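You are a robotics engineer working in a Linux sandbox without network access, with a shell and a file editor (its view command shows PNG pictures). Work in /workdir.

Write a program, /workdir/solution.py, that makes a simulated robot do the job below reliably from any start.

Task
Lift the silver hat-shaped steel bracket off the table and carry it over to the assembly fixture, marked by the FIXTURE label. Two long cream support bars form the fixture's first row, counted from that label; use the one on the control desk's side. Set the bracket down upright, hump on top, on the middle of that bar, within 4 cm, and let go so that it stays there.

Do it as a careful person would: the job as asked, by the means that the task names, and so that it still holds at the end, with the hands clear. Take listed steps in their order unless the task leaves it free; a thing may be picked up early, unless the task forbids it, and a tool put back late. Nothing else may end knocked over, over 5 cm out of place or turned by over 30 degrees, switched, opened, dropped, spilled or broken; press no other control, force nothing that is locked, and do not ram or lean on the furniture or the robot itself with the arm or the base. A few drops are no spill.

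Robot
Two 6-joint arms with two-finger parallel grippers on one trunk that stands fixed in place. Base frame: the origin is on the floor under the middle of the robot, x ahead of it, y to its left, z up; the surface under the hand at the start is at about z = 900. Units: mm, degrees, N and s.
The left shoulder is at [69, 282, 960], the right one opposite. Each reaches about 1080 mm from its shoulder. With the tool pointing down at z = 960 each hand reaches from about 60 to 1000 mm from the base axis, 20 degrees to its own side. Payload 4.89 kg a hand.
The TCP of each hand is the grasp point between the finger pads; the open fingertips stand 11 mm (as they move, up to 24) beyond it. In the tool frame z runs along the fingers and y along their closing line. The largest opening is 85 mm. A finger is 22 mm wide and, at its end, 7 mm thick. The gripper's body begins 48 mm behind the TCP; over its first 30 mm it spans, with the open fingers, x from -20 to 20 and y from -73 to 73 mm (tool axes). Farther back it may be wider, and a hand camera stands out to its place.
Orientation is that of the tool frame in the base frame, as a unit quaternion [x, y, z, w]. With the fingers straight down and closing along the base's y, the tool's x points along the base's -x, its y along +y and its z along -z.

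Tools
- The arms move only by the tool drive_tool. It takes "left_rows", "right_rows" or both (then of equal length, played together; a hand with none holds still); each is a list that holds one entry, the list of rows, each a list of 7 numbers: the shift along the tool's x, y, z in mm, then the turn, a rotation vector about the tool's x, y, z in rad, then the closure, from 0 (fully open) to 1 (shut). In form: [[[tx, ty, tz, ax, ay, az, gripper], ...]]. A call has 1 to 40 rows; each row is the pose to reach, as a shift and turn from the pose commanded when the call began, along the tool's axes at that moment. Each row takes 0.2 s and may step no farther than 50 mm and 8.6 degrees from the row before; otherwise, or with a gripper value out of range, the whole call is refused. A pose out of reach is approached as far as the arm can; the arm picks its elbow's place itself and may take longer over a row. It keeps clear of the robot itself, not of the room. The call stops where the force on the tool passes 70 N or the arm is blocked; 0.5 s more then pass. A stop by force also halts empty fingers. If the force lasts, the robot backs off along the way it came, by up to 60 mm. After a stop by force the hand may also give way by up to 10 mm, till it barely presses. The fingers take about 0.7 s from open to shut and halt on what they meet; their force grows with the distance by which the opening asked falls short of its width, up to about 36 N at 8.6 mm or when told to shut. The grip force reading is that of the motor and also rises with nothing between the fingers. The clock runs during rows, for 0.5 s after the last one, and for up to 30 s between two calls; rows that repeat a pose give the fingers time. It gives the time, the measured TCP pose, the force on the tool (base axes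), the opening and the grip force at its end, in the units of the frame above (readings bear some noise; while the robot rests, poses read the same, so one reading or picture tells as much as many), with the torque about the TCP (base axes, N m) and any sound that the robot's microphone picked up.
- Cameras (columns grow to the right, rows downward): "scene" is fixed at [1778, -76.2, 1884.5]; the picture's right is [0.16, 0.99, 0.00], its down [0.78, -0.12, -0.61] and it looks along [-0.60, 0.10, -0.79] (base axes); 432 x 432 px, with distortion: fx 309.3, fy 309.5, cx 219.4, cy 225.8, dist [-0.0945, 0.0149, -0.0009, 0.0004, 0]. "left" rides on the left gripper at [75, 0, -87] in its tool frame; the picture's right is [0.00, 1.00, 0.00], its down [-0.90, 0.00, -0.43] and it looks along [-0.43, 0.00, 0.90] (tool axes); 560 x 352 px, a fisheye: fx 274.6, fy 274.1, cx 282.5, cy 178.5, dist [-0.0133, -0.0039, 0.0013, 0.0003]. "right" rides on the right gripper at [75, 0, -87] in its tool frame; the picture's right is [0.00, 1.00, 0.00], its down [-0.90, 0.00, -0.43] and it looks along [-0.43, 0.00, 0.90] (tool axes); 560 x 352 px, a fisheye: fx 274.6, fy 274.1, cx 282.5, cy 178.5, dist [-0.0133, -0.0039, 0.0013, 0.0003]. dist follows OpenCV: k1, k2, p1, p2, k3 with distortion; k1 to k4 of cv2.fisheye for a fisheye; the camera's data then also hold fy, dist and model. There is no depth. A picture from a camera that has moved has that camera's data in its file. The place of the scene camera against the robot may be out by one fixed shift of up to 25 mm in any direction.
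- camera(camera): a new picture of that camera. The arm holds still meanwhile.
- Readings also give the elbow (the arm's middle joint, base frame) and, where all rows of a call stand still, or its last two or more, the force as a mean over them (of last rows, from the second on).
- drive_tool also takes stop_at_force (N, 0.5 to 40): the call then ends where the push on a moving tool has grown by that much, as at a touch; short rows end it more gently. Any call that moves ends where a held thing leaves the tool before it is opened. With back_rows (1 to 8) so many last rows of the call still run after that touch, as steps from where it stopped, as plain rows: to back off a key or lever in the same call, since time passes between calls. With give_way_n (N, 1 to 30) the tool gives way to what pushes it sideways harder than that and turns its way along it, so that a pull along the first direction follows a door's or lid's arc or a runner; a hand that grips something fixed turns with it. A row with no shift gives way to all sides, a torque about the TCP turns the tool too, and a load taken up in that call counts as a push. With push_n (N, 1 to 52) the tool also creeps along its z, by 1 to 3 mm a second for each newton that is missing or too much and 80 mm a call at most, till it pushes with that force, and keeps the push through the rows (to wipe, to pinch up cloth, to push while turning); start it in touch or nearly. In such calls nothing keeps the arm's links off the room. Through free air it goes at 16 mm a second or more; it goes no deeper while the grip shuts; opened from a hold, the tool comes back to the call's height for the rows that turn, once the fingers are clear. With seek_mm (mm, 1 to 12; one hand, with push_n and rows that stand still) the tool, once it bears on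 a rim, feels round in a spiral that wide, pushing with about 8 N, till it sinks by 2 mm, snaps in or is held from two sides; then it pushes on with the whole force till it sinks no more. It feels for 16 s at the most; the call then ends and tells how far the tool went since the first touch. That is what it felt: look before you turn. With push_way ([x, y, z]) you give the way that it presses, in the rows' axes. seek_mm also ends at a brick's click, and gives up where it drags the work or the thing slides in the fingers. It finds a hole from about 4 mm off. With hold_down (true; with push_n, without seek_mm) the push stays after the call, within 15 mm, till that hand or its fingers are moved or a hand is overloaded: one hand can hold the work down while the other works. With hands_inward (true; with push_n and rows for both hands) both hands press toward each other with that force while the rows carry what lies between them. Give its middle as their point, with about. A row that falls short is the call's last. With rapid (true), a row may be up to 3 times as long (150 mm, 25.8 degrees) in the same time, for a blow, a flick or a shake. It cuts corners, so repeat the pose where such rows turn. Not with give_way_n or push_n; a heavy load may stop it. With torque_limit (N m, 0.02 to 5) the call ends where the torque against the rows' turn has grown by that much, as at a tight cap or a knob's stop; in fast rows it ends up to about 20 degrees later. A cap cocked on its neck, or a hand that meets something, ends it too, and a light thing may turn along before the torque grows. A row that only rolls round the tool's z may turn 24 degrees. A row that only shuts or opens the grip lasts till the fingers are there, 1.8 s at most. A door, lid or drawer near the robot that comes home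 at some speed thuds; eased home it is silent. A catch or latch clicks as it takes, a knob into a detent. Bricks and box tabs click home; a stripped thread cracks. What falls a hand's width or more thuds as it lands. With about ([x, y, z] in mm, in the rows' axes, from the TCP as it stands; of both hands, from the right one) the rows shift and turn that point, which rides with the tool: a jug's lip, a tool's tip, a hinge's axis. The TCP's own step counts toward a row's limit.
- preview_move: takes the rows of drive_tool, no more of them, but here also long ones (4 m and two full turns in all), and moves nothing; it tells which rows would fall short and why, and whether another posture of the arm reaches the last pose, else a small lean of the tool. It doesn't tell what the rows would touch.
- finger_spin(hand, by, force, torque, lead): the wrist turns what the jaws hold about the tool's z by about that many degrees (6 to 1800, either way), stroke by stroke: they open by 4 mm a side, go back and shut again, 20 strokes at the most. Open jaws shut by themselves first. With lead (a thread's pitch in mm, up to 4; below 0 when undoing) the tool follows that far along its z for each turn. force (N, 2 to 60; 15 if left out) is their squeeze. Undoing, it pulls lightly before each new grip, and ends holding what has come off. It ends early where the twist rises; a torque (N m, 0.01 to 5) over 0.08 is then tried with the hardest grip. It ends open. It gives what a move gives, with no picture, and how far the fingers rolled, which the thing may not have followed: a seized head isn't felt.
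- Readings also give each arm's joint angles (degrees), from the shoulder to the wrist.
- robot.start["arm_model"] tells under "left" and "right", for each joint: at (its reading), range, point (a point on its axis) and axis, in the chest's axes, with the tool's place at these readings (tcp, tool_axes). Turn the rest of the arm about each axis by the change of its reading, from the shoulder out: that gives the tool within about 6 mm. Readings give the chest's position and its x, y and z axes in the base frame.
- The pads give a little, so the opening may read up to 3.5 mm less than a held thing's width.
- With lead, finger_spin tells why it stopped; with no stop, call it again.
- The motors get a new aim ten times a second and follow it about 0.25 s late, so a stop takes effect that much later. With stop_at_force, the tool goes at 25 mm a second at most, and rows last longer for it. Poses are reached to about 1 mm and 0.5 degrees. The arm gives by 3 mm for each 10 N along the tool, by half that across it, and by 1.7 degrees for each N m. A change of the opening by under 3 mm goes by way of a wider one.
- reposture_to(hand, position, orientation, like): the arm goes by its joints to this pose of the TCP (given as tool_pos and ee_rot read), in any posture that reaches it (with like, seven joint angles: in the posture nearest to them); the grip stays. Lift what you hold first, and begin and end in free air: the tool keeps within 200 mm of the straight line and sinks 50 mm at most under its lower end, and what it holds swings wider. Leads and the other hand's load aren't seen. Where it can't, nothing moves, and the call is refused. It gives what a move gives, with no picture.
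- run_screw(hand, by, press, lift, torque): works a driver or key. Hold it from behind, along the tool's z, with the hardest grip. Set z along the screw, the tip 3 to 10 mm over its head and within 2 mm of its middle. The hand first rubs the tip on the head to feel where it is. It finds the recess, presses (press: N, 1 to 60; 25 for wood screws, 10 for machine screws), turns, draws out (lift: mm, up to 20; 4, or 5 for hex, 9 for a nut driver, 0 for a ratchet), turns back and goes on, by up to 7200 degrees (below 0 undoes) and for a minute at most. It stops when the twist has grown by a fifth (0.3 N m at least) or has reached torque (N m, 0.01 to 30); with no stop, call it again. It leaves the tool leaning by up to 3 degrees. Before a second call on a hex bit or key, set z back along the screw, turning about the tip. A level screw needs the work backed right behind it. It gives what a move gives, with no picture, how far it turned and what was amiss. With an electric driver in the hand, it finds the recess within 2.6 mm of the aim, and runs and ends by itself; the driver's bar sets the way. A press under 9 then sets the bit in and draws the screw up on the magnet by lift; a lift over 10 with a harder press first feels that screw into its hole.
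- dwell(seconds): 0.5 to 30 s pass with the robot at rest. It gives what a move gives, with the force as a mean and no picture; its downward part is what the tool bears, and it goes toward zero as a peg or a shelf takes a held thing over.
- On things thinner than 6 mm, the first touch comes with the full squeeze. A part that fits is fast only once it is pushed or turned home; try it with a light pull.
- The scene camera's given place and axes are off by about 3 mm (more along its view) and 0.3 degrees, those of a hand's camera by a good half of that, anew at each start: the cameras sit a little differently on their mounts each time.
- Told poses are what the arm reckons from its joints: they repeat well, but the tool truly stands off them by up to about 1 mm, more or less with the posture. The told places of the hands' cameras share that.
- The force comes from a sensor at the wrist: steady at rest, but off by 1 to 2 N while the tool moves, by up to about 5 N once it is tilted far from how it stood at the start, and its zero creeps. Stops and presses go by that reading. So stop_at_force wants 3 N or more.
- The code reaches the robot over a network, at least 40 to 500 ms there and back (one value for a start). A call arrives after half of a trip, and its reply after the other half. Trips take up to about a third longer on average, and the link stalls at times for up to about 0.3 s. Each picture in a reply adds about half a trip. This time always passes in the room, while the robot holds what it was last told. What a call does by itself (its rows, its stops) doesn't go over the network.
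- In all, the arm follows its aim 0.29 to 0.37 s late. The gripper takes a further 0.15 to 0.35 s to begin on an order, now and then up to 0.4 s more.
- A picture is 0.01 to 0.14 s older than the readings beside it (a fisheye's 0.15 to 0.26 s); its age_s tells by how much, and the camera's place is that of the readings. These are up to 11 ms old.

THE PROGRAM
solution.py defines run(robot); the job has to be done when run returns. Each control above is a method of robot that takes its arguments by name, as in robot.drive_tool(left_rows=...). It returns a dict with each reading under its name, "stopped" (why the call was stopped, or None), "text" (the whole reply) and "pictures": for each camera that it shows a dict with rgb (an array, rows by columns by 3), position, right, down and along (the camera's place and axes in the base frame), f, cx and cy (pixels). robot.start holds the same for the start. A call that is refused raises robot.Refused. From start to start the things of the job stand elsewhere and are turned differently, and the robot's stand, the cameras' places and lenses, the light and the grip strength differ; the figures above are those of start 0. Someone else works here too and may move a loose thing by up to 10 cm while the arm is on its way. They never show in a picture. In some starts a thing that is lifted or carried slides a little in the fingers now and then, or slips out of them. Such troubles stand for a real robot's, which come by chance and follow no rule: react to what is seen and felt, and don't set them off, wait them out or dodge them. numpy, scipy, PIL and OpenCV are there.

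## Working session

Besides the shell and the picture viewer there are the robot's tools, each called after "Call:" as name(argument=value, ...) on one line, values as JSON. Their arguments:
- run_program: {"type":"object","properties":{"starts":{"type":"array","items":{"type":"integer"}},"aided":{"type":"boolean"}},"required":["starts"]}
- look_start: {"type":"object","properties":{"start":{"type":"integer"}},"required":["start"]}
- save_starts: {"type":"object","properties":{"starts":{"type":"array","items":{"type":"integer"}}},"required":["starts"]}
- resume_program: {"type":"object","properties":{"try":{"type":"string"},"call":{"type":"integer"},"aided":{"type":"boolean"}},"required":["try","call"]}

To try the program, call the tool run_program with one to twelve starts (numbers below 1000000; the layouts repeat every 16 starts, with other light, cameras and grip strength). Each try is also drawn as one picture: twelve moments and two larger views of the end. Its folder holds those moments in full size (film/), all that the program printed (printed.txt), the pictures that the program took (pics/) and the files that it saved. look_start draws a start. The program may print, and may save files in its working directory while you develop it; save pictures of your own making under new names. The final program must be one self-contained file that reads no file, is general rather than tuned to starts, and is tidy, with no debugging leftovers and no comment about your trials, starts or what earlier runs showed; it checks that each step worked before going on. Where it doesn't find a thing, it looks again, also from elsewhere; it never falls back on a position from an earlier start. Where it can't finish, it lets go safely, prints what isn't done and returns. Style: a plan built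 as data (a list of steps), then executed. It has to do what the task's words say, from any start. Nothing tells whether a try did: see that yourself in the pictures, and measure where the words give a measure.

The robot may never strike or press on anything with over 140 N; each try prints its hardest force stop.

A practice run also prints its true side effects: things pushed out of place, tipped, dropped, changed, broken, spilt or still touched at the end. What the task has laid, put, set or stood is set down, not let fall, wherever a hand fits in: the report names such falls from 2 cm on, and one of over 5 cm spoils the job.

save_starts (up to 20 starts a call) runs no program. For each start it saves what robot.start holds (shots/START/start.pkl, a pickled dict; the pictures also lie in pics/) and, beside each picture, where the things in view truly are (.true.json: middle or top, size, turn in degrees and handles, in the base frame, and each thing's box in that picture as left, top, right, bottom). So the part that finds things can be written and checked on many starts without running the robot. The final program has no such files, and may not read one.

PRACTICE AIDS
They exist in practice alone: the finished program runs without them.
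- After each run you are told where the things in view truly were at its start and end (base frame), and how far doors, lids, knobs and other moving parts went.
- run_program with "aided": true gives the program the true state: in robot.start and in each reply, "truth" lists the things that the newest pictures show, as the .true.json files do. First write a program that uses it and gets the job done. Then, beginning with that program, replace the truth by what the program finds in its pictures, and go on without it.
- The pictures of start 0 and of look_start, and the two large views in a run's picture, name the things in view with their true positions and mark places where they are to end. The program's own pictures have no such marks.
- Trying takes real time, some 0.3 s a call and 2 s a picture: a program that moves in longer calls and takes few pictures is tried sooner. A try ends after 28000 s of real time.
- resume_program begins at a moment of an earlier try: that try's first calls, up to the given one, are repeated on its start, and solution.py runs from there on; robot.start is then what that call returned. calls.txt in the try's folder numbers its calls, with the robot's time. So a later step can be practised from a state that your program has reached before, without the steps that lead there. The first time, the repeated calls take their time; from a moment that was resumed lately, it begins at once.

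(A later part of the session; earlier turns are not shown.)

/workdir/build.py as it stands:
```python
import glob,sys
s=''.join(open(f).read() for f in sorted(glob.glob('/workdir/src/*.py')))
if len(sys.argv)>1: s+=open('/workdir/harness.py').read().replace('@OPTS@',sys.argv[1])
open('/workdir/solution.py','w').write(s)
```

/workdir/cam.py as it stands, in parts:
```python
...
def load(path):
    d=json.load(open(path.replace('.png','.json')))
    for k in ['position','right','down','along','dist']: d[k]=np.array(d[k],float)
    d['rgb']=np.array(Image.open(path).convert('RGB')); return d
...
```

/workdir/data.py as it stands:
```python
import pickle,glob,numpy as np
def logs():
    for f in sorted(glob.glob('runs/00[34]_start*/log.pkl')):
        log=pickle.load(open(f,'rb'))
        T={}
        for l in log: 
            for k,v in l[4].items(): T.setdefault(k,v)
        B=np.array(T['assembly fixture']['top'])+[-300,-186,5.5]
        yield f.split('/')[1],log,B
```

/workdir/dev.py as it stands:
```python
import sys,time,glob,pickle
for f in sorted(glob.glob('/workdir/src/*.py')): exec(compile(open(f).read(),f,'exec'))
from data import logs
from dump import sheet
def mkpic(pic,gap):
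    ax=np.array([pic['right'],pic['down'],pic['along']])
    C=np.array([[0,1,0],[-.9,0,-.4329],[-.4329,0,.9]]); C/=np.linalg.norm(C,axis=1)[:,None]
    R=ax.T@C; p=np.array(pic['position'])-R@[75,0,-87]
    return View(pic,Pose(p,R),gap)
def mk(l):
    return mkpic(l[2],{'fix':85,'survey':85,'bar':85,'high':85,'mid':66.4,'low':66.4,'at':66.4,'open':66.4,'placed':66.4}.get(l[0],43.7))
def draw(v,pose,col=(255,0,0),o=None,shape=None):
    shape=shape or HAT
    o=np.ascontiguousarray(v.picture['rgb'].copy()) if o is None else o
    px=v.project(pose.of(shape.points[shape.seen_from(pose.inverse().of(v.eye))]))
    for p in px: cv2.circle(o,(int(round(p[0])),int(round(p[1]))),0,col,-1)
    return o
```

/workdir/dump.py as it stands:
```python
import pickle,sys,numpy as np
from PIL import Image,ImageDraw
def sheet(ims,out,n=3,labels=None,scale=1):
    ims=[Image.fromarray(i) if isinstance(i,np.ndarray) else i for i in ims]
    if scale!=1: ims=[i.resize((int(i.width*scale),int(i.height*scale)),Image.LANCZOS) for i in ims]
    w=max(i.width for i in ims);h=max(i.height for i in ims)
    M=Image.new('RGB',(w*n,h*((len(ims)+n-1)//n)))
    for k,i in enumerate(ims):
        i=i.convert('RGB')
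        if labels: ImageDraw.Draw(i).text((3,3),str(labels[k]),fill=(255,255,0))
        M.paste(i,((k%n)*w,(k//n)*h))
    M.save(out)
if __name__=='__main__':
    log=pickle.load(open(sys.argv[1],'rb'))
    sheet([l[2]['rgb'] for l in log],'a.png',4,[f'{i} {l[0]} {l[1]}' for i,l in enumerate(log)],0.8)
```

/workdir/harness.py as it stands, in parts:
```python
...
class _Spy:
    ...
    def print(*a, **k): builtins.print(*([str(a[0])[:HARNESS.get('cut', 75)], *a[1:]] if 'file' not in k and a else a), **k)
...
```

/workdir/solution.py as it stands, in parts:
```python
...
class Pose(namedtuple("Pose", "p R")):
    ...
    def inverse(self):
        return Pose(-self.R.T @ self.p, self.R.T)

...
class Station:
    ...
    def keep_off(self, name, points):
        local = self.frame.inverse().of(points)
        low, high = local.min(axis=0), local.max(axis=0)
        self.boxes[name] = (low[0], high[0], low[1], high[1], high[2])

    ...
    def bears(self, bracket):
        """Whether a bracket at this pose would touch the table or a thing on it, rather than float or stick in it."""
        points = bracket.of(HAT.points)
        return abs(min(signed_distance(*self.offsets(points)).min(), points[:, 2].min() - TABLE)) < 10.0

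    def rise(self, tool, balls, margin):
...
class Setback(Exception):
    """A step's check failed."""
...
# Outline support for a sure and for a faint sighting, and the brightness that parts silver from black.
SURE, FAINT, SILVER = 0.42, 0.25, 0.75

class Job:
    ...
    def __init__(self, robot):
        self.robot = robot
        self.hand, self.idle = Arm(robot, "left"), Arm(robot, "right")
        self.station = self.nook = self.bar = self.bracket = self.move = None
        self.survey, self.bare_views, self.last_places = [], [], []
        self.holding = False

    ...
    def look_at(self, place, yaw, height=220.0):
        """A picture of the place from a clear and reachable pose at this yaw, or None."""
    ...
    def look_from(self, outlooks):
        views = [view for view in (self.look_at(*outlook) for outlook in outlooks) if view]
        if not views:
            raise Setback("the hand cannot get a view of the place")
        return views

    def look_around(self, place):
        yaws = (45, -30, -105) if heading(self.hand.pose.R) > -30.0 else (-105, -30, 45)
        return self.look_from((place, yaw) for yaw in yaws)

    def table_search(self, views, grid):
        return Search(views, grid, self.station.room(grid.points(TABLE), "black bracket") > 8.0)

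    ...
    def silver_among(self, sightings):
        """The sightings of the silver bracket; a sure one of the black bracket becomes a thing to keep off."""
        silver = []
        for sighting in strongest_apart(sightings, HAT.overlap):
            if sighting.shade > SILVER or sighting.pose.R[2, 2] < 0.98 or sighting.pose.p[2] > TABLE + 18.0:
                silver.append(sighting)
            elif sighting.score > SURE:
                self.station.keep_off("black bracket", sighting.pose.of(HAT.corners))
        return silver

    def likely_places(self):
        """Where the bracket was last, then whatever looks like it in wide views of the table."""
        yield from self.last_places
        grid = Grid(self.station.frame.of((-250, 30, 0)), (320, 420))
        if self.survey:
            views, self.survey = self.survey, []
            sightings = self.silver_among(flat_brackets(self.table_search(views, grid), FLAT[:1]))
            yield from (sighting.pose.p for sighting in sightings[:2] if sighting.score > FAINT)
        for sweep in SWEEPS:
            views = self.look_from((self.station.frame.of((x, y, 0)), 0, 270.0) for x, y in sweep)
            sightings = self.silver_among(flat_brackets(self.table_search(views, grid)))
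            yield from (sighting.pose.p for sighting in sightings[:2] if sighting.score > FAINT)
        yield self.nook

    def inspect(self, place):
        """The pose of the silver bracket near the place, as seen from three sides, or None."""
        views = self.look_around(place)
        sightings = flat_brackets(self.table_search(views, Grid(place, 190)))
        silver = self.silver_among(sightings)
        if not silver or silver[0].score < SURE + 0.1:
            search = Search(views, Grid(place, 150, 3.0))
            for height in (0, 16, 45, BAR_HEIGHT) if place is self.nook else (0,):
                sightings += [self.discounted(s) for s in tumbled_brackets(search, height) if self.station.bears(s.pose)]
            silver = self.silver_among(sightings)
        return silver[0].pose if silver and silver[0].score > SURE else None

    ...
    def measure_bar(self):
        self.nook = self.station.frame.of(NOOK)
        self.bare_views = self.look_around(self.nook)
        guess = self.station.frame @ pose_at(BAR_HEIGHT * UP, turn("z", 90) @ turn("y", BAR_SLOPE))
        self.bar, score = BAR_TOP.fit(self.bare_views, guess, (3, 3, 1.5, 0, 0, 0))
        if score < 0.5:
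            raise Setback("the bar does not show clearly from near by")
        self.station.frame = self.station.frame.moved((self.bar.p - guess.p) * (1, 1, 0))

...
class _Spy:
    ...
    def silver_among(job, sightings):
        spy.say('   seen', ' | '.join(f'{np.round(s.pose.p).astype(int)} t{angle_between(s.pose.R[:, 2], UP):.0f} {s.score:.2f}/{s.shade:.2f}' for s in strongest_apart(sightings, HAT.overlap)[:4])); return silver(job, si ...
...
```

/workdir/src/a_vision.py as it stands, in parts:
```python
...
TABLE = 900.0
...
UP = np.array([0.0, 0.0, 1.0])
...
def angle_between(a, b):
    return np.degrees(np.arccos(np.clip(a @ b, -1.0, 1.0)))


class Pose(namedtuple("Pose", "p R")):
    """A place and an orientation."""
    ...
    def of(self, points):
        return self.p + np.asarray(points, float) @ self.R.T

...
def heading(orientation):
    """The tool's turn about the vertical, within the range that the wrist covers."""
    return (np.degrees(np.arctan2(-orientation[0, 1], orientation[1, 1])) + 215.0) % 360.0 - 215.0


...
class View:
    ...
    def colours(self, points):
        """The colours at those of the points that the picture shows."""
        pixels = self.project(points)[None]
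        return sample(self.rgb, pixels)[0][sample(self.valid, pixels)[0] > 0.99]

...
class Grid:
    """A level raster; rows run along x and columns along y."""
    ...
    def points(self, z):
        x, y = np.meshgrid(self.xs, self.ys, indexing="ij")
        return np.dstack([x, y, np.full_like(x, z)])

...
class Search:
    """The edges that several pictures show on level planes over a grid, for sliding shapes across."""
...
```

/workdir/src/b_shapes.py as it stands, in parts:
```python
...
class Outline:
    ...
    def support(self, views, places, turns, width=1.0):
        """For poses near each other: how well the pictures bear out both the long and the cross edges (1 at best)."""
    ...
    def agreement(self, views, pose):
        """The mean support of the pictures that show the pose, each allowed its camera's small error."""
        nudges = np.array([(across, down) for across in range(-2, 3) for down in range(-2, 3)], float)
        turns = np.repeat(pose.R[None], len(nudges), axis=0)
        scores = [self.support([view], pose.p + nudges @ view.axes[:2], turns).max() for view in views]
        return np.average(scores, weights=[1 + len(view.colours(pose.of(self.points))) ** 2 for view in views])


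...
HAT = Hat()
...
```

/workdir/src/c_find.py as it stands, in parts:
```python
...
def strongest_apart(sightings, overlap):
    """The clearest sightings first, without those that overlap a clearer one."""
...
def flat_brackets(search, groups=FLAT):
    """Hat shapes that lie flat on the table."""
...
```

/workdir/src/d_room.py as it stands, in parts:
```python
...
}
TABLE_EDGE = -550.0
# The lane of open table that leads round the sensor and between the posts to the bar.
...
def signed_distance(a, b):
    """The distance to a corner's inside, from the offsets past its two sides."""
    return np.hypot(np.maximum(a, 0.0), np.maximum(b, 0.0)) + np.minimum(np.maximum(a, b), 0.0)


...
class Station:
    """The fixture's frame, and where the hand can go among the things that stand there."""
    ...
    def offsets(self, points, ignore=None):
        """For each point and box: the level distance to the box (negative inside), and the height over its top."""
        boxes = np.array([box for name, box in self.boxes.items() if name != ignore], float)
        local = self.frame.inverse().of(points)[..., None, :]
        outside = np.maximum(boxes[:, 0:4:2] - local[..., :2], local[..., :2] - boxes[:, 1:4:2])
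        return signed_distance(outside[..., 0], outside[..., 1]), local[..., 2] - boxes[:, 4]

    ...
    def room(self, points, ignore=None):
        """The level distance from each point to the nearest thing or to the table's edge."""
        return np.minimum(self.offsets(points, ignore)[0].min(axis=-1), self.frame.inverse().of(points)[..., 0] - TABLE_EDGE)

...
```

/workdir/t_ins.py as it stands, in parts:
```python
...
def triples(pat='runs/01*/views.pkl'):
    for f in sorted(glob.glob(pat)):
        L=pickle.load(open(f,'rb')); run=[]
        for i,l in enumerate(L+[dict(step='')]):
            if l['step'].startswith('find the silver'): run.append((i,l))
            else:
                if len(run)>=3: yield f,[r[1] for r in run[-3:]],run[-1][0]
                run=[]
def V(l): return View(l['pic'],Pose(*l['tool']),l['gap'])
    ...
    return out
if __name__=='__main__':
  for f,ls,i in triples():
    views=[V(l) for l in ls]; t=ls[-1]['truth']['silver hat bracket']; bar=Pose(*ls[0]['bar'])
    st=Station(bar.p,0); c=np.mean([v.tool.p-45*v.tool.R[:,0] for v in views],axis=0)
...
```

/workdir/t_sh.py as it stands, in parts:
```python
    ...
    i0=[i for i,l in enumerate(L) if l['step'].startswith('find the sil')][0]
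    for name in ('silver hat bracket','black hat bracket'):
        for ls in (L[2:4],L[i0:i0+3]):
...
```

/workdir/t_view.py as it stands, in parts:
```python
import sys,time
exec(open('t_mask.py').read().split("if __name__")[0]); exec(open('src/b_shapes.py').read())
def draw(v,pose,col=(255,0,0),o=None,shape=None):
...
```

View /workdir/a.png

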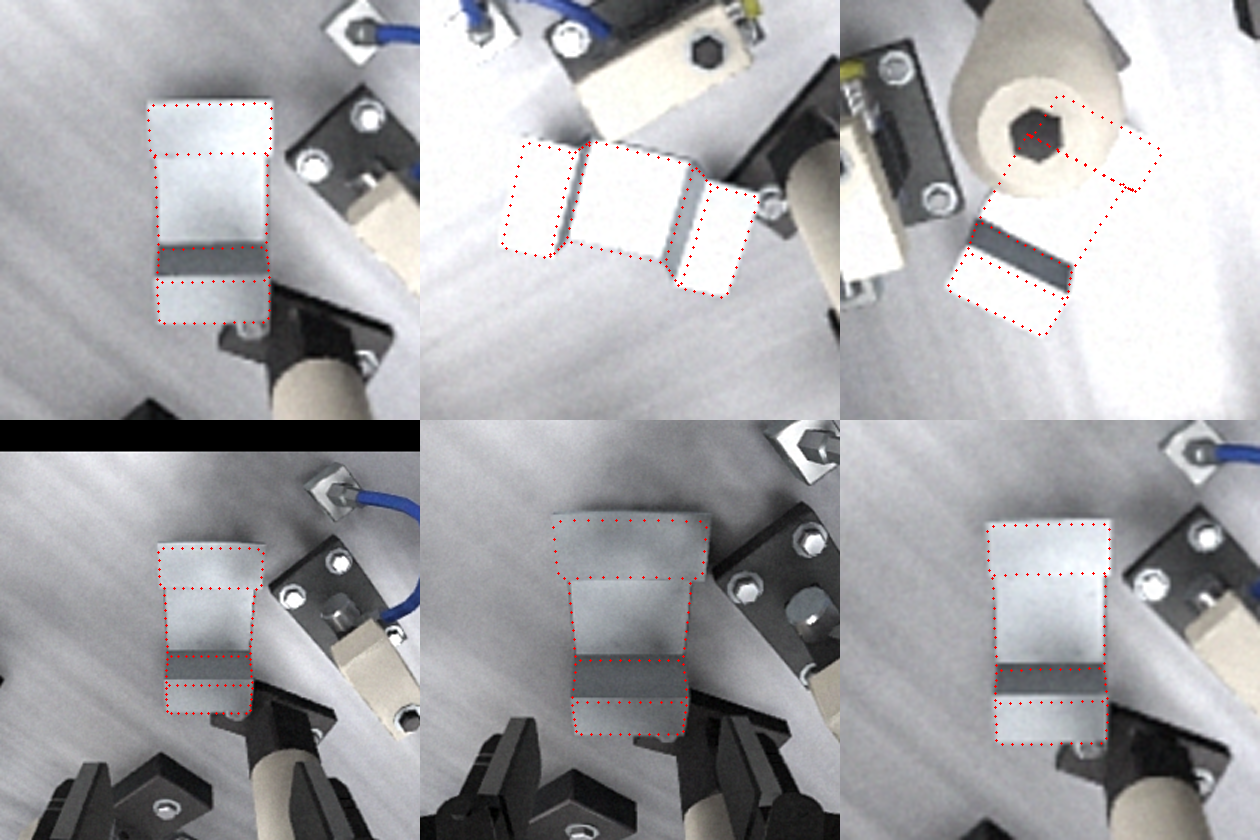

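```bash
cd /workdir && cat > t_agg.py <<'E'
from dev import *
from t_ins import V
import multiprocessing as mp
cv2.setNumThreads(1)
def per_view(views,pose):
    nudges = np.array([(a, d) for a in range(-2, 3) for d in range(-2, 3)], float)
    turns = np.repeat(pose.R[None], len(nudges), axis=0)
    return [HAT.support([v], pose.p + nudges @ v.axes[:2], turns).max() for v in views],[len(v.colours(pose.of(HAT.points))) for v in views]
def job(f):
    L=pickle.load(open(f,'rb')); out=[]
    bare=[V(l) for l in L if l['step'].startswith('measure')][-3:]
    ls=[(i,l) for i,l in enumerate(L) if l['step'].startswith('find the silver')]
    for k in range(0,len(ls)-2,3):
        tri=ls[k:k+3]
        if tri[2][0]-tri[0][0]!=2: continue
        views=[V(l) for _,l in tri]; t=tri[-1][1]['truth']['silver hat bracket']; bl=tri[-1][1]['truth'].get('black hat bracket',dict(centre=[0,0,0]))
        st=Station(Pose(*tri[0][1]['bar']).p,0)
        sweep=abs(heading(views[0].tool.R)-heading(views[2].tool.R))<10
        c=np.mean([v.tool.p-45*v.tool.R[:,0] for v in views],axis=0)
        g=Grid(st.frame.of((-250,30,0)),(320,420)) if sweep else Grid(c,190)
        S=flat_brackets(Search(views,g,st.room(g.points(TABLE))>8))
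        for s in strongest_apart(S,HAT.overlap)[:6]:
            kind='T' if np.linalg.norm(s.pose.p-t['centre'])<9 else 'B' if np.linalg.norm(s.pose.p-bl['centre'])<9 else 'F'
            out.append(dict(f=f[5:16],i=tri[0][0],sweep=sweep,kind=kind,p=s.pose.p-st.frame.p,R=s.pose.R,tilt=angle_between(s.pose.R[:,2],UP),ttilt=t['tilt'],score=s.score,shade=s.shade,pv=per_view(views,s.pose),bare=HAT.agreement(bare,s.pose),
               clear=signed_distance(*st.offsets(s.pose.of(HAT.points))).min(),dT=np.linalg.norm(s.pose.p-t['centre']),dB=np.linalg.norm(s.pose.p-bl['centre'])))
    return out
if __name__=='__main__':
    with mp.Pool(2) as P: R=sum(P.map(job,sorted(glob.glob('runs/01[0-9]*/views.pkl')),1),[])
    pickle.dump(R,open('agg.pkl','wb')); print(len(R))
E
time OMP_NUM_THREADS=1 python t_agg.py; python - <<'E'
import pickle
L=pickle.load(open('/workdir/runs/013_start4/views.pkl','rb')); print(list(L[-1]['truth']))
E
```

```text
798
['silver hat bracket', 'assembly fixture', 'front right clamp arm', 'fixture clamp switch', 'main switch', 'gun test button', 'far clamp switch', 'black hat bracket', 'emergency stop button', 'reset button', 'air valve lever', 'front left clamp arm', 'middle right clamp arm', 'sponge']
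real	2m0.338s
user	3m38.256s
sys	0m1.034s
```

```bash
cd /workdir && cat > t_agg2.py <<'E'
import pickle,numpy as np
R=pickle.load(open('agg.pkl','rb'))
def line(r): return f"{r['f']} {r['i']} {'S' if r['sweep'] else 'I'} {np.round(r['p']).astype(int)} t{r['tilt']:.0f}/{r['ttilt']} {r['score']:.2f} sh{r['shade']:.2f} {np.round(r['pv'][0],2)} {r['pv'][1]} bare{r['bare']:.2f} cl{r['clear']:.0f} dT{r['dT']:.0f} dB{r['dB']:.0f}"
T=sorted([r for r in R if r['kind']=='T'],key=lambda r:r['score']); print(len(T))
for r in T[:22]: print(line(r))
F=sorted([r for r in R if r['kind']=='F'],key=lambda r:-r['score']); print(len(F))
for r in F[:26]: print(line(r))
E
python t_agg2.py
```

```text
65
013_start14 19 I [-150  133   12] t180/180 0.37 sh1.01 [0.5  0.52 0.14] [126, 114, 126] bare0.03 cl38 dT3 dB307
013_start4/ 45 S [-160  -58   12] t180/180 0.37 sh1.00 [0.59 0.22 0.24] [126, 126, 83] bare0.06 cl4 dT3 dB282
013_start14 31 I [-300  123   12] t180/180 0.40 sh1.05 [0.51 0.37 0.31] [126, 126, 126] bare0.02 cl66 dT1 dB239
013_start4/ 33 I [-157  -57   12] t180/180 0.41 sh1.08 [0.2  0.39 0.64] [126, 126, 126] bare0.05 cl4 dT2 dB285
013_start4/ 30 I [-157  -57   12] t180/180 0.42 sh1.11 [0.64 0.41 0.2 ] [126, 126, 126] bare0.05 cl4 dT1 dB285
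013_start4/ 24 I [-159  -59   12] t180/180 0.42 sh1.02 [0.52 0.33 0.41] [113, 126, 110] bare0.07 cl5 dT3 dB282
013_start14 34 I [-301  121   12] t180/180 0.42 sh0.99 [0.47 0.46 0.34] [126, 126, 126] bare0.02 cl68 dT2 dB237
013_start14 43 S [-296  122   12] t180/180 0.43 sh1.01 [0.12 0.51 0.48] [126, 126, 126] bare0.02 cl65 dT5 dB238
012_start10 11 I [-295  196   11] t0/0 0.44 sh0.99 [0.34 0.42 0.45] [126, 126, 126] bare0.03 cl27 dT2 dB209
013_start4/ 48 I [-154  -59   12] t180/180 0.45 sh1.24 [0.61 0.47 0.18] [126, 126, 114] bare0.05 cl6 dT4 dB286
013_start14 37 S [-298  121   12] t180/180 0.46 sh1.04 [0.47 0.34 0.44] [126, 53, 126] bare0.02 cl67 dT4 dB237
013_start4/ 53 I [-158  -57   12] t180/180 0.46 sh1.11 [0.65 0.43 0.3 ] [126, 126, 126] bare0.05 cl4 dT2 dB284
013_start4/ 36 S [-160  -57   12] t180/180 0.47 sh1.34 [0.   0.4  0.52] [0, 122, 111] bare0.06 cl3 dT3 dB283
013_start4/ 27 S [-160  -57   12] t180/180 0.49 sh1.29 [0.   0.42 0.55] [0, 126, 110] bare0.06 cl3 dT3 dB283
013_start14 25 I [-150  134   12] t180/180 0.50 sh1.10 [0.52 0.57 0.42] [126, 126, 126] bare0.02 cl38 dT2 dB308
013_start4/ 18 I [-101  185   11] t0/0 0.50 sh1.08 [0.55 0.51 0.4 ] [126, 126, 73] bare0.01 cl22 dT3 dB484
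011_start1/ 12 I [-473  204   11] t0/0 0.51 sh1.04 [0.66 0.54 0.35] [126, 126, 126] bare0.00 cl200 dT1 dB266
011_start1/ 6 I [-473  202   11] t0/0 0.56 sh1.04 [0.68 0.58 0.44] [126, 126, 126] bare0.00 cl199 dT1 dB264
013_start14 22 S [-146  132   12] t180/180 0.57 sh1.15 [0.58 0.44 0.58] [126, 70, 126] bare0.04 cl37 dT3 dB309
010_start0/ 11 I [-299  251   11] t0/0 0.57 sh1.03 [0.54 0.5  0.67] [126, 126, 126] bare-0.05 cl1 dT1 dB303
013_start14 13 I [-382   61   11] t0/0 0.57 sh1.04 [0.37 0.73 0.6 ] [126, 126, 126] bare0.02 cl120 dT2 dB181
013_start4/ 7 I [-496   64   11] t0/0 0.58 sh1.06 [0.6  0.55 0.59] [126, 126, 126] bare0.24 cl230 dT1 dB265
688
013_start14 22 S [-538  352   24] t90/180 0.43 sh0.96 [0.41 0.47 0.  ] [126, 124, 0] bare0.00 cl232 dT447 dB509
012_start13 18 S [-540  312   24] t90/19 0.43 sh0.97 [0.4  0.45 0.  ] [126, 126, 0] bare0.00 cl246 dT546 dB405
012_start13 75 S [-540  314   24] t90/19 0.41 sh0.97 [0.36 0.44 0.  ] [126, 126, 0] bare0.00 cl245 dT547 dB407
013_start14 37 S [-538  414   24] t90/180 0.41 sh0.94 [0.4  0.42 0.  ] [126, 87, 0] bare0.00 cl227 dT376 dB566
012_start13 90 I [-198  313   24] t90/19 0.40 sh1.11 [0.   0.43 0.21] [0, 126, 47] bare0.14 cl-4 dT312 dB439
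011_start12 6 S [-541  306   24] t90/0 0.40 sh0.97 [0.35 0.43 0.  ] [126, 126, 0] bare0.00 cl249 dT450 dB502
013_start14 34 I [-338  -89   12] t180/180 0.39 sh0.43 [0.31 0.05 0.36] [126, 45, 126] bare0.23 cl56 dT215 dB25
012_start3/ 14 I [-411 -158   12] t180/0 0.39 sh0.38 [0.48 0.02 0.31] [126, 29, 126] bare0.13 cl111 dT175 dB25
012_start4/ 78 I [-197  348   11] t0/17 0.37 sh1.06 [0.   0.39 0.09] [0, 126, 33] bare0.16 cl1 dT317 dB577
013_start14 37 S [-537  274   24] t90/180 0.37 sh0.99 [0.3  0.44 0.  ] [126, 126, 0] bare0.00 cl259 dT282 dB439
013_start4/ 27 S [-542 -141   24] t90/180 0.36 sh0.89 [0.4  0.33 0.  ] [126, 126, 0] bare-0.04 cl259 dT394 dB140
013_start13 24 I [-411  -48   12] t180/0 0.36 sh0.76 [0.45 0.2  0.31] [126, 59, 124] bare0.16 cl129 dT187 dB23
013_start13 19 I [-411  -48   12] t180/0 0.36 sh0.78 [0.3  0.21 0.46] [124, 63, 126] bare0.18 cl129 dT188 dB24
012_start13 75 S [-540  207   24] t90/19 0.35 sh0.83 [0.24 0.46 0.  ] [126, 126, 0] bare0.00 cl279 dT499 dB307
012_start4/ 39 I [-50  73  11] t0/17 0.35 sh0.83 [0.26 0.42 0.  ] [126, 126, 2] bare0.02 cl-14 dT15 dB444
013_start4/ 27 S [-30  53  24] t90/180 0.35 sh0.99 [0.   0.   0.35] [0, 0, 124] bare0.08 cl-7 dT168 dB450
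013_start4/ 42 S [-532  351   11] t0/180 0.35 sh0.97 [0.   0.37 0.24] [0, 126, 61] bare0.00 cl211 dT554 dB552
013_start14 22 S [-538  267   24] t90/180 0.35 sh0.98 [0.28 0.41 0.  ] [126, 126, 0] bare0.00 cl263 dT412 dB432
012_start4/ 63 S [-543  176   24] t90/17 0.34 sh0.91 [0.25 0.41 0.  ] [126, 126, 0] bare0.00 cl283 dT505 dB387
012_start4/ 21 S [-542 -115   24] t90/17 0.34 sh0.92 [0.4  0.28 0.  ] [126, 126, 0] bare0.02 cl268 dT526 dB152
012_start13 6 I [-540  235   24] t90/0 0.34 sh0.97 [0.14 0.4  0.49] [118, 117, 111] bare0.00 cl280 dT197 dB333
012_start13 30 S [-529  345   11] t0/19 0.33 sh0.98 [0.   0.31 0.23] [0, 126, 64] bare0.00 cl209 dT555 dB432
012_start13 87 S [-529  351   11] t0/19 0.33 sh0.97 [0.   0.36 0.22] [0, 126, 64] bare0.00 cl208 dT559 dB439
012_start4/ 75 S [-532  349   11] t0/17 0.33 sh0.98 [0.   0.26 0.22] [0, 126, 64] bare0.00 cl211 dT559 dB551
011_start12 6 S [-541  205   24] t90/0 0.33 sh0.92 [0.23 0.41 0.  ] [126, 126, 0] bare0.00 cl281 dT367 dB405
012_start4/ 105 S [-542  -44   24] t90/17 0.32 sh0.79 [0.36 0.29 0.  ] [126, 126, 0] bare0.00 cl272 dT506 dB196
```

```bash
cd /workdir && cat > t_agg3.py <<'E'
import pickle,numpy as np
R=pickle.load(open('agg.pkl','rb'))
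def mean(s,n): return np.average(s,weights=1+np.square(n))
def best2(s,n):
    s=np.array(s); w=1+np.square(n); k=np.argsort(s*w)[-2:]; return np.average(s[k],weights=w[k])
def best2b(s,n):
    return np.mean(np.sort(np.array(s)*np.sqrt(np.array(n)/126))[-2:])
def rank(s,n):
    return np.sort(np.array(s)*np.sqrt(np.array(n)/126))@[.1,.45,.45]
for f in (mean,best2,best2b,rank):
    for sw in (0,1):
        T=np.sort([f(*r['pv']) for r in R if r['kind']=='T' and r['sweep']==sw]); F=-np.sort([-f(*r['pv']) for r in R if r['kind']=='F' and r['sweep']==sw and r['p'][0]>-525 and r['dB']>40 and r['dT']>40])
        print(f.__name__,sw,np.round(T[:9],2),np.round(F[:9],2))
E
python t_agg3.py; grep -h "follow" runs/01[0-9]*/full.txt | awk '{print $NF}' | cut -d/ -f1 | sort -n | tr '\n' ' '
```

```text
mean 0 [0.38 0.4  0.41 0.41 0.41 0.42 0.43 0.44 0.46] [0.4  0.37 0.35 0.27 0.27 0.27 0.26 0.26 0.26]
mean 1 [0.37 0.38 0.45 0.46 0.48 0.56 0.61] [0.35 0.32 0.26 0.24 0.23 0.23 0.21 0.2  0.2 ]
best2 0 [0.42 0.44 0.44 0.47 0.51 0.51 0.53 0.53 0.54] [0.4  0.37 0.35 0.31 0.31 0.31 0.3  0.29 0.29]
best2 1 [0.41 0.46 0.46 0.48 0.5  0.58 0.7 ] [0.35 0.32 0.29 0.29 0.28 0.27 0.27 0.26 0.24]
best2b 0 [0.44 0.44 0.44 0.47 0.5  0.51 0.53 0.53 0.54] [0.31 0.31 0.3  0.29 0.28 0.28 0.28 0.27 0.27]
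best2b 1 [0.41 0.44 0.46 0.47 0.5  0.58 0.7 ] [0.29 0.29 0.28 0.27 0.27 0.26 0.24 0.23 0.23]
rank 0 [0.43 0.43 0.43 0.45 0.46 0.48 0.5  0.5  0.51] [0.3  0.3  0.28 0.27 0.26 0.26 0.25 0.25 0.25]
rank 1 [0.39 0.4  0.42 0.43 0.46 0.56 0.67] [0.26 0.26 0.26 0.25 0.25 0.24 0.24 0.22 0.2 ]
0.05 0.06 0.08 0.09 0.10 0.15 0.32 0.48 0.49 0.49 0.50 0.50 0.50 0.52 0.53 0.53 0.54 0.54 0.56 0.56 0.57 0.57 0.57 0.58 0.58 0.58 0.58 0.60 0.60 0.60 0.60 0.61 0.61 0.61 0.61 0.62 0.62 0.62 0.62 0.62 0.63 0.63 0.63 0.63 0.63 0.63 0.63 0.64 0.64 0.64 0.64 0.64 0.65 0.65 0.65 0.65 0.65 0.65 0.66 0.66 0.66 0.66 0.66 0.67 0.67 0.67 0.67 0.68 0.68 0.68 0.68 0.68 0.69 0.69 0.69 0.69 0.70 0.70 0.70 0.70 0.70 0.70 0.71 0.71 0.71 0.71 0.71 0.71 0.71 0.72 0.72 0.72 0.72 0.72 0.73 0.73 0.73 0.73 0.73 0.73 0.73 0.74 0.74 0.74 0.74 0.74 0.74 0.75 0.75 0.75 0.76 0.76 0.77 0.77 0.77 0.77 0.78 0.78 0.78 0.78 0.78 0.78 0.79 0.79 0.79 0.80 0.80 0.80 0.80 0.80 0.80 0.81 0.81 0.81 0.83 0.84 0.84 0.84 0.84 0.85 0.85 0.86 0.87 0.88 0.88 0.88 0.89 0.89 0.92 
```

```bash
cd /workdir && python - <<'E'
import re
def sub(f,a,b):
    s=open(f).read(); assert s.count(a)==1,(f,a,s.count(a)); open(f,'w').write(s.replace(a,b))
sub('src/b_shapes.py','''        """The mean support of the pictures that show the pose, each allowed its camera's small error."""
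''','''        """The support of the two pictures that show the pose best, each allowed its camera's small error."""
''')
sub('src/b_shapes.py','''        scores = [self.support([view], pose.p + nudges @ view.axes[:2], turns).max() for view in views]
        return np.average(scores, weights=[1 + len(view.colours(pose.of(self.points))) ** 2 for view in views])
''','''        shown = np.array([len(view.colours(pose.of(self.points))) / len(self.points) for view in views])
        scores = shown * [self.support([view], pose.p + nudges @ view.axes[:2], turns).max() for view in views]
        best = np.argsort(scores)[-2:]
        return scores[best].sum() / np.sqrt(len(best) * shown[best].sum() + 1e-9)
''')
sub('src/d_room.py','TABLE_EDGE = -550.0','TABLE_EDGE = -530.0')
E
cat t_sv.py; ls shots | tr '\n' ' '; ls shots/0 shots/0/*; cat t_lane.py | head -20
```

```text
import dev
from dev import *
from t_ins import V
sa=dev.strongest_apart
for f in sorted(glob.glob(sys.argv[1])):
    L=[l for l in pickle.load(open(f,'rb')) if l['step'].startswith('find the fix')]
    F=np.array(L[-1]['truth']['assembly fixture'].get('top') or L[-1]['truth']['assembly fixture']['centre']) if L[-1]['truth'] else np.zeros(3)
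    for a,b in [(0,4)]+([(0,8)] if len(L)>4 else []):
        views=[V(l) for l in L[a:b]]
        S=[]
        def spy(s,o): S[:]=sa(s,o); return sa(s,o)
        dev.strongest_apart=spy
        st=find_station(views)
        print(f[5:17],b,' '.join(f'{np.round(s.pose.p-F).astype(int)}y{s.pose.yaw%180:.0f} {s.score:.2f}/{s.shade:.2f}' for s in S), st is not None)
0 1 10 11 12 13 14 15 2 3 4 5 6 7 8 9 shots/0/start.pkl

shots/0:
pics
start.pkl

shots/0/pics:
000_left.json
000_left.png
000_left.true.json
000_right.json
000_right.png
000_right.true.json
000_scene.json
000_scene.png
000_scene.true.json
from dev import *
import json
bar=pose_at((720,-56,975.5),turn('x',-4.5)@turn('z',90)); st=Station(bar.p,0)
for k in range(16):
    T=[t for f in glob.glob(f'shots/{k}/**/*.true.json',recursive=True) for t in (lambda j: j if isinstance(j,list) else j.get('things',[]))(json.load(open(f)))]
    d={t['name']:t for t in T}
    if 'silver hat bracket' not in d or 'assembly fixture' not in d: print(k,'?',list(d)); continue
    F=np.array(d['assembly fixture'].get('top') or d['assembly fixture']['centre']); s=d['silver hat bracket']; rel=np.array(s['centre'])-(F+(-300,-186,0))
    b=pose_at((720+rel[0],-56+rel[1],900),turn('z',s['yaw']))@SEATED
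    ms=possible_moves(st,b,bar)
    if not ms: print(k,'none'); continue
    m=ms[0]
    legs=st.carrying_route((b@m.grasp.pose).moved(22*UP),m.goal.moved(12*m.normal),hand_balls(44,m.grasp.pose.inverse()),20)
    print(k,rel[:2],s['yaw'],m.onto_bar,'c%.0f'%m.grasp.cost,' '.join('%d,%d,%d'%tuple(p.p-[720,-56,900]) for p in legs[1][::6]+legs[1][-1:]))
```

```bash
cd /workdir && python - <<'E'
import json,glob,numpy as np
for k in range(16):
    T=[t for f in glob.glob(f'shots/{k}/**/*.true.json',recursive=True) for t in (lambda j: j if isinstance(j,list) else j.get('things',[]))(json.load(open(f)))]
    d={t['name']:t for t in T}
    F=np.array(d['assembly fixture'].get('top') or d['assembly fixture']['centre']); B=F+(-300,-186,0)
    print(k,B[:2],*[(n,d[n]['centre'][:2],np.round(np.array(d[n]['centre'])-B)[:2].tolist()) for n in ('silver hat bracket','black hat bracket','sponge') if n in d], [n for n in d if not any(w in n for w in ('bracket','fixture','clamp','switch','button','lever','sponge'))])
E
python t_sv.py 'runs/01[0-9]*/views.pkl' | cut -c1-260
```

```text
0 [770.  -6.] ('silver hat bracket', [400.0, 250.0], [-370.0, 256.0]) ('black hat bracket', [360.0, -37.0], [-410.0, -31.0]) []
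1 [770.  -6.] ('silver hat bracket', [297.0, 197.0], [-473.0, 203.0]) ('black hat bracket', [360.0, -60.0], [-410.0, -54.0]) []
2 [ 720. -106.] ('silver hat bracket', [401.0, -93.0], [-319.0, 13.0]) ('black hat bracket', [369.0, -220.0], [-351.0, -114.0]) ('sponge', [850.0, -420.0], [130.0, -314.0]) ['degreaser bottle']
3 [720. -56.] ('silver hat bracket', [303.0, -37.0], [-417.0, 19.0]) ('black hat bracket', [310.0, -237.0], [-410.0, -181.0]) []
4 [720. -56.] ('silver hat bracket', [225.0, 8.0], [-495.0, 64.0]) ('black hat bracket', [310.0, -243.0], [-410.0, -187.0]) []
5 [720. -56.] ('silver hat bracket', [218.0, -16.0], [-502.0, 40.0]) ('black hat bracket', [310.0, -54.0], [-410.0, 2.0]) ('sponge', [850.0, -370.0], [130.0, -314.0]) []
6 [720.  -6.] ('silver hat bracket', [273.0, 104.0], [-447.0, 110.0]) ('black hat bracket', [384.0, -120.0], [-336.0, -114.0]) []
7 [720. -56.] ('silver hat bracket', [414.0, 7.0], [-306.0, 63.0]) ('black hat bracket', [310.0, -39.0], [-410.0, 17.0]) ('sponge', [850.0, -370.0], [130.0, -314.0]) ['degreaser bottle', 'degreaser bottle trigger']
8 [720. -56.] ('silver hat bracket', [408.0, -255.0], [-312.0, -199.0]) ('black hat bracket', [310.0, -289.0], [-410.0, -233.0]) ('sponge', [850.0, -370.0], [130.0, -314.0]) ['gauge needle', 'degreaser bottle trigger', 'degreaser bottle']
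9 [720. -56.] ('silver hat bracket', [205.0, -54.0], [-515.0, 2.0]) ('black hat bracket', [310.0, -304.0], [-410.0, -248.0]) []
10 [720. -56.] ('silver hat bracket', [370.0, 76.0], [-350.0, 132.0]) ('black hat bracket', [310.0, -32.0], [-410.0, 24.0]) ('sponge', [850.0, -370.0], [130.0, -314.0]) []
11 [720. -56.] ('silver hat bracket', [355.0, -81.0], [-365.0, -25.0]) ('sponge', [850.0, -370.0], [130.0, -314.0]) ['degreaser bottle', 'degreaser bottle trigger']
12 [820.  44.] ('silver hat bracket', [511.0, -34.0], [-309.0, -78.0]) ('black hat bracket', [410.0, -133.0], [-410.0, -177.0]) ['gauge needle']
13 [720. -56.] ('silver hat bracket', [263.0, 1.0], [-457.0, 57.0]) ('black hat bracket', [310.0, -127.0], [-410.0, -71.0]) ('sponge', [850.0, -370.0], [130.0, -314.0]) []
14 [720.  -6.] ('silver hat bracket', [240.0, -1.0], [-480.0, 5.0]) ('black hat bracket', [385.0, -120.0], [-335.0, -114.0]) ('sponge', [850.0, -320.0], [130.0, -314.0]) []
15 [ 720. -106.] ('silver hat bracket', [322.0, 53.0], [-398.0, 159.0]) ('black hat bracket', [388.0, -220.0], [-332.0, -114.0]) []
010_start0/v 4 [-303 -187    8]y90 0.79/1.75 [-302  182    7]y90 0.77/2.09 [ 135 -189    4]y93 0.51/1.83 True
010_start2/v 4 [-300 -186    4]y90 0.85/1.53 [-302  183    7]y90 0.82/1.46 True
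011_start1/v 4 [-304  182   11]y90 0.80/1.87 [-304 -185   12]y90 0.77/1.65 True
011_start12/ 4 [-308 -185   13]y90 0.81/1.92 [-309  177   15]y89 0.68/2.24 True
011_start6/v 4 [-304 -188    9]y90 0.81/1.57 [-299  185    3]y90 0.77/2.17 True
011_start7/v 4 [-304  184   10]y90 0.83/1.91 [-302 -184    8]y91 0.81/1.60 [ 32 184  11]y89 0.56/2.27 True
011_start8/v 4 [-300  186    7]y90 0.81/1.69 [-298 -186    5]y90 0.78/1.42 True
011_start9/v 4 [-304  181    9]y90 0.83/1.86 [-304 -186    6]y90 0.80/1.67 [ 21 177  13]y90 0.56/2.17 True
012_start10/ 4 [-298  186    8]y90 0.86/1.68 [-294 -185    3]y90 0.81/1.61 [ 39 185  10]y87 0.54/1.84 True
012_start11/ 4 [-299  185    7]y90 0.81/1.49 [-295 -187    1]y89 0.75/1.74 True
012_start13/ 4 [-297  184    2]y90 0.85/1.92 [-298 -188    3]y90 0.83/1.72 [ 42 183   3]y89 0.54/2.08 True
012_start3/v 4 [-301  186    7]y90 0.85/1.93 [-299 -185    4]y90 0.81/1.62 [ 36 185   9]y89 0.53/2.11 True
012_start3/v 8 [-301  187    7]y90 0.91/1.84 [-299 -184    5]y90 0.84/1.74 [ 134 -184    6]y91 0.53/1.51 [126 185  11]y90 0.53/1.36 [ 37 186   8]y89 0.52/2.09 True
012_start4/v 4 [-306  183   10]y90 0.83/1.80 [-304 -186    9]y90 0.79/1.51 [ 34 184   7]y90 0.54/1.98 True
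013_start13/ 4 [-297  184    2]y90 0.85/1.92 [-298 -188    3]y90 0.83/1.72 [ 42 183   3]y89 0.54/2.08 True
013_start14/ 4 [-301  182   10]y90 0.82/2.07 [-302 -186   10]y90 0.79/1.63 [ 32 179  13]y86 0.54/2.14 True
013_start15/ 4 [-300 -185    6]y90 0.89/1.48 [-303  185    9]y90 0.85/1.62 True
013_start4/v 4 [-306  183   10]y90 0.83/1.80 [-304 -186    9]y90 0.79/1.50 [ 34 184   7]y90 0.54/1.97 True
```

```bash
cd /workdir && python - <<'E'
import pickle,numpy as np,glob,re
for k in (0,1,5,12):
    s=pickle.load(open(f'shots/{k}/start.pkl','rb')); print(k,s['chest position'],s['arm_model']['left']['point'][:3],s['arm_model']['left']['range'])
for f in sorted(glob.glob('runs/*/full.txt')):
    t=open(f).read(); t=t.split('== grip')[0]
    B=re.findall(r'B \[([-\d., ]+)\] ([-\d.]+)',t)
    if B and np.linalg.norm(np.array(eval(B[0][0]))-eval(B[-1][0]))>20: print(f[5:17],B[0],B[-1],np.array(eval(B[-1][0]))-eval(B[0][0]))
E
```

```text
0 [-0.0, 0.1, 960.0] [[60.0, 420.0, 0.0], [68.6, 282.3, 0.0], [68.6, 282.3, 0.0]] [[-170.0, 170.0], [-95.0, 112.0], [0.0, 0.0], [2.0, 164.0], [-66.0, 273.0], [-170.0, 170.0], [-175.0, 175.0]]
1 [0.2, -0.0, 960.0] [[60.0, 420.0, 0.0], [64.7, 282.1, 0.0], [64.7, 282.1, 0.0]] [[-170.0, 170.0], [-95.0, 112.0], [0.0, 0.0], [2.0, 164.0], [-66.0, 273.0], [-170.0, 170.0], [-175.0, 175.0]]
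5 [-0.0, -0.1, 959.9] [[60.0, 420.0, 0.0], [20.4, 287.8, 0.0], [20.4, 287.8, 0.0]] [[-170.0, 170.0], [-95.0, 112.0], [0.0, 0.0], [2.0, 164.0], [-66.0, 273.0], [-170.0, 170.0], [-175.0, 175.0]]
12 [0.1, -0.0, 960.0] [[60.0, 420.0, 0.0], [57.4, 282.0, 0.0], [57.4, 282.0, 0.0]] [[-170.0, 170.0], [-95.0, 112.0], [0.0, 0.0], [2.0, 164.0], [-66.0, 273.0], [-170.0, 170.0], [-175.0, 175.0]]
004_start1/f ('297.0, 197.0, 911.0', '-76.0') ('770.0, -4.0, 987.0', '-90.0') [ 473. -201.   76.]
004_start2/f ('401.0, -93.0, 911.0', '-91.0') ('714.0, -100.0, 987.0', '90.0') [313.  -7.  76.]
004_start3/f ('303.0, -37.0, 911.0', '-115.0') ('717.0, -47.0, 1006.0', '91.0') [414. -10.  95.]
004_start4/f ('225.0, 8.0, 911.0', '-108.0') ('721.0, -55.0, 987.0', '90.0') [496. -63.  76.]
004_start5/f ('218.0, -16.0, 911.0', '44.0') ('706.0, -39.0, 992.0', '-89.0') [488. -23.  81.]
004_start6/f ('273.0, 104.0, 911.0', '-61.0') ('390.0, 176.0, 911.0', '-175.0') [117.  72.   0.]
004_start7/f ('414.0, 7.0, 911.0', '149.0') ('385.0, 81.0, 911.0', '151.0') [-29.  74.   0.]
004_start9/f ('205.0, -54.0, 911.0', '-138.0') ('716.0, -47.0, 1004.0', '90.0') [511.   7.  93.]
005_start0/f ('400.0, 250.0, 911.0', '5.0') ('370.0, 193.0, 911.0', '70.0') [-30. -57.   0.]
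005_start1/f ('297.0, 197.0, 911.0', '-76.0') ('317.0, 128.0, 911.0', '-116.0') [ 20. -69.   0.]
005_start6/f ('273.0, 104.0, 911.0', '-61.0') ('326.0, 79.0, 911.0', '-83.0') [ 53. -25.   0.]
005_start7/f ('414.0, 7.0, 911.0', '149.0') ('335.0, 86.0, 911.0', '69.0') [-79.  79.   0.]
006_start1/f ('297.0, 197.0, 911.0', '-76.0') ('424.0, 108.0, 911.0', '11.0') [127. -89.   0.]
006_start6/f ('273.0, 104.0, 911.0', '-61.0') ('352.0, 111.0, 911.0', '64.0') [79.  7.  0.]
006_start7/f ('414.0, 7.0, 911.0', '149.0') ('340.0, 103.0, 911.0', '159.0') [-74.  96.   0.]
007_start1/f ('297.0, 197.0, 911.0', '-76.0') ('364.0, 238.0, 922.0', '-33.0') [67. 41. 11.]
007_start6/f ('273.0, 104.0, 911.0', '-61.0') ('321.0, 216.0, 911.0', '-14.0') [ 48. 112.   0.]
007_start7/f ('414.0, 7.0, 911.0', '149.0') ('319.0, 144.0, 911.0', '160.0') [-95. 137.   0.]
008_start1/f ('297.0, 197.0, 911.0', '-76.0') ('365.0, 188.0, 922.0', '-49.0') [68. -9. 11.]
008_start6/f ('273.0, 104.0, 911.0', '-61.0') ('352.0, 87.0, 922.0', '-55.0') [ 79. -17.  11.]
008_start7/f ('414.0, 7.0, 911.0', '149.0') ('351.0, 63.0, 911.0', '147.0') [-63.  56.   0.]
009_start1/f ('297.0, 197.0, 911.0', '-76.0') ('366.0, 164.0, 911.0', '-112.0') [ 69. -33.   0.]
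009_start6/f ('273.0, 104.0, 911.0', '-61.0') ('335.0, 188.0, 911.0', '-20.0') [62. 84.  0.]
009_start7/f ('414.0, 7.0, 911.0', '149.0') ('363.0, 100.0, 922.0', '120.0') [-51.  93.  11.]
010_start0/f ('400.0, 250.0, 911.0', '5.0') ('471.0, 245.0, 911.0', '13.0') [71. -5.  0.]
010_start2/f ('401.0, -93.0, 911.0', '-91.0') ('460.0, -14.0, 911.0', '-86.0') [59. 79.  0.]
012_start10/ ('370.0, 76.0, 911.0', '-39.0') ('426.0, 142.0, 911.0', '-38.0') [56. 66.  0.]
013_start15/ ('322.0, 53.0, 911.0', '-168.0') ('346.0, 119.0, 911.0', '-170.0') [24. 66.  0.]
```

```bash
cd /workdir && cat > ed.py <<'E'
def sub(f,a,b):
    f='/workdir/src/'+[n for n in __import__('os').listdir('/workdir/src') if n.startswith(f)][0]
    s=open(f).read(); assert s.count(a)==1,(f,a,s.count(a)); open(f,'w').write(s.replace(a,b))
E
python - <<'E'
from ed import sub
sub('d','TABLE_EDGE = -530.0','TABLE_EDGE = -550.0')
sub('d','''        """Whether a bracket at this pose would touch the table or a thing on it, rather than float or stick in it."""
        points = bracket.of(HAT.points)
        return abs(min(signed_distance(*self.offsets(points)).min(), points[:, 2].min() - TABLE)) < 10.0
''','''        """Whether a bracket could rest at this pose, rather than float, stick in something or fall off the table."""
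        points = bracket.of(HAT.points)
        nearest = min(signed_distance(*self.offsets(points, BLACK)).min(), points[:, 2].min() - TABLE)
        return abs(nearest) < 10.0 and self.frame.inverse().of(points)[:, 0].min() > TABLE_EDGE + 15.0
''')
sub('d','''TABLE_EDGE = -550.0
''','''BLACK = "black bracket"
TABLE_EDGE = -550.0
''')
sub('g','SURE, FAINT, SILVER = 0.42, 0.25, 0.75','SURE, FAINT, SILVER = 0.38, 0.25, 0.75')
sub('g','''        self.survey, self.bare_views, self.last_places = [], [], []
''','''        self.survey, self.bare_views, self.last_places, self.black = [], [], [], []
''')
sub('g','''        views = [view for view in (self.look_at(*outlook) for outlook in outlooks) if view]
        if not views:
            raise Setback("the hand cannot get a view of the place")
        return views
''','''        return [view for view in (self.look_at(*outlook) for outlook in outlooks) if view]
''')
sub('g','''self.station.room(grid.points(TABLE), "black bracket") > 8.0)''','''self.station.room(grid.points(TABLE), BLACK) > 8.0)''')
sub('g','''        silver = []
        for sighting in strongest_apart(sightings, HAT.overlap):
            if sighting.shade > SILVER or sighting.pose.R[2, 2] < 0.98 or sighting.pose.p[2] > TABLE + 18.0:
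                silver.append(sighting)
            elif sighting.score > SURE:
                self.station.keep_off("black bracket", sighting.pose.of(HAT.corners))
        return silver
''','''        silver = []
        for sighting in strongest_apart(sightings + self.black, HAT.overlap):
            upright, on_table = sighting.pose.R[2, 2], sighting.pose.p[2] < TABLE + 18.0
            if on_table and abs(upright) > 0.98 and sighting.shade < SILVER:
                if upright > 0.0 and sighting.score > SURE:
                    self.black = [sighting]
                    self.station.keep_off(BLACK, sighting.pose.of(HAT.corners))
            elif (on_table and upright > 0.98) or self.station.bears(sighting.pose):
                silver.append(sighting)
        return silver
''')
sub('g','''        views = self.look_around(place)
        sightings = flat''','''        views = self.look_around(place)
        if not views:
            return None
        sightings = flat''')
sub('g','''            views = self.look_from((self.station.frame.of((x, y, 0)), 0, 270.0) for x, y in sweep)
            sightings = self.silver_among(flat_brackets(self.table_search(views, grid)))
            yield from (sighting.pose.p for sighting in sightings[:2] if sighting.score > FAINT)
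''','''            if views := self.look_from((self.station.frame.of((x, y, 0)), 0, 270.0) for x, y in sweep):
                sightings = self.silver_among(flat_brackets(self.table_search(views, grid)))
                yield from (sighting.pose.p for sighting in sightings[:2] if sighting.score > FAINT)
''')
sub('g','''        self.bare_views = self.look_around(self.nook)
''','''        self.bare_views = self.look_around(self.nook)
        if len(self.bare_views) < 2:
            raise Setback("the hand cannot get near the bar")
''')
E
python build.py "dict(loud=1)" && python -c "import ast;ast.parse(open('/workdir/solution.py').read())"
```

```text
(no output)
```

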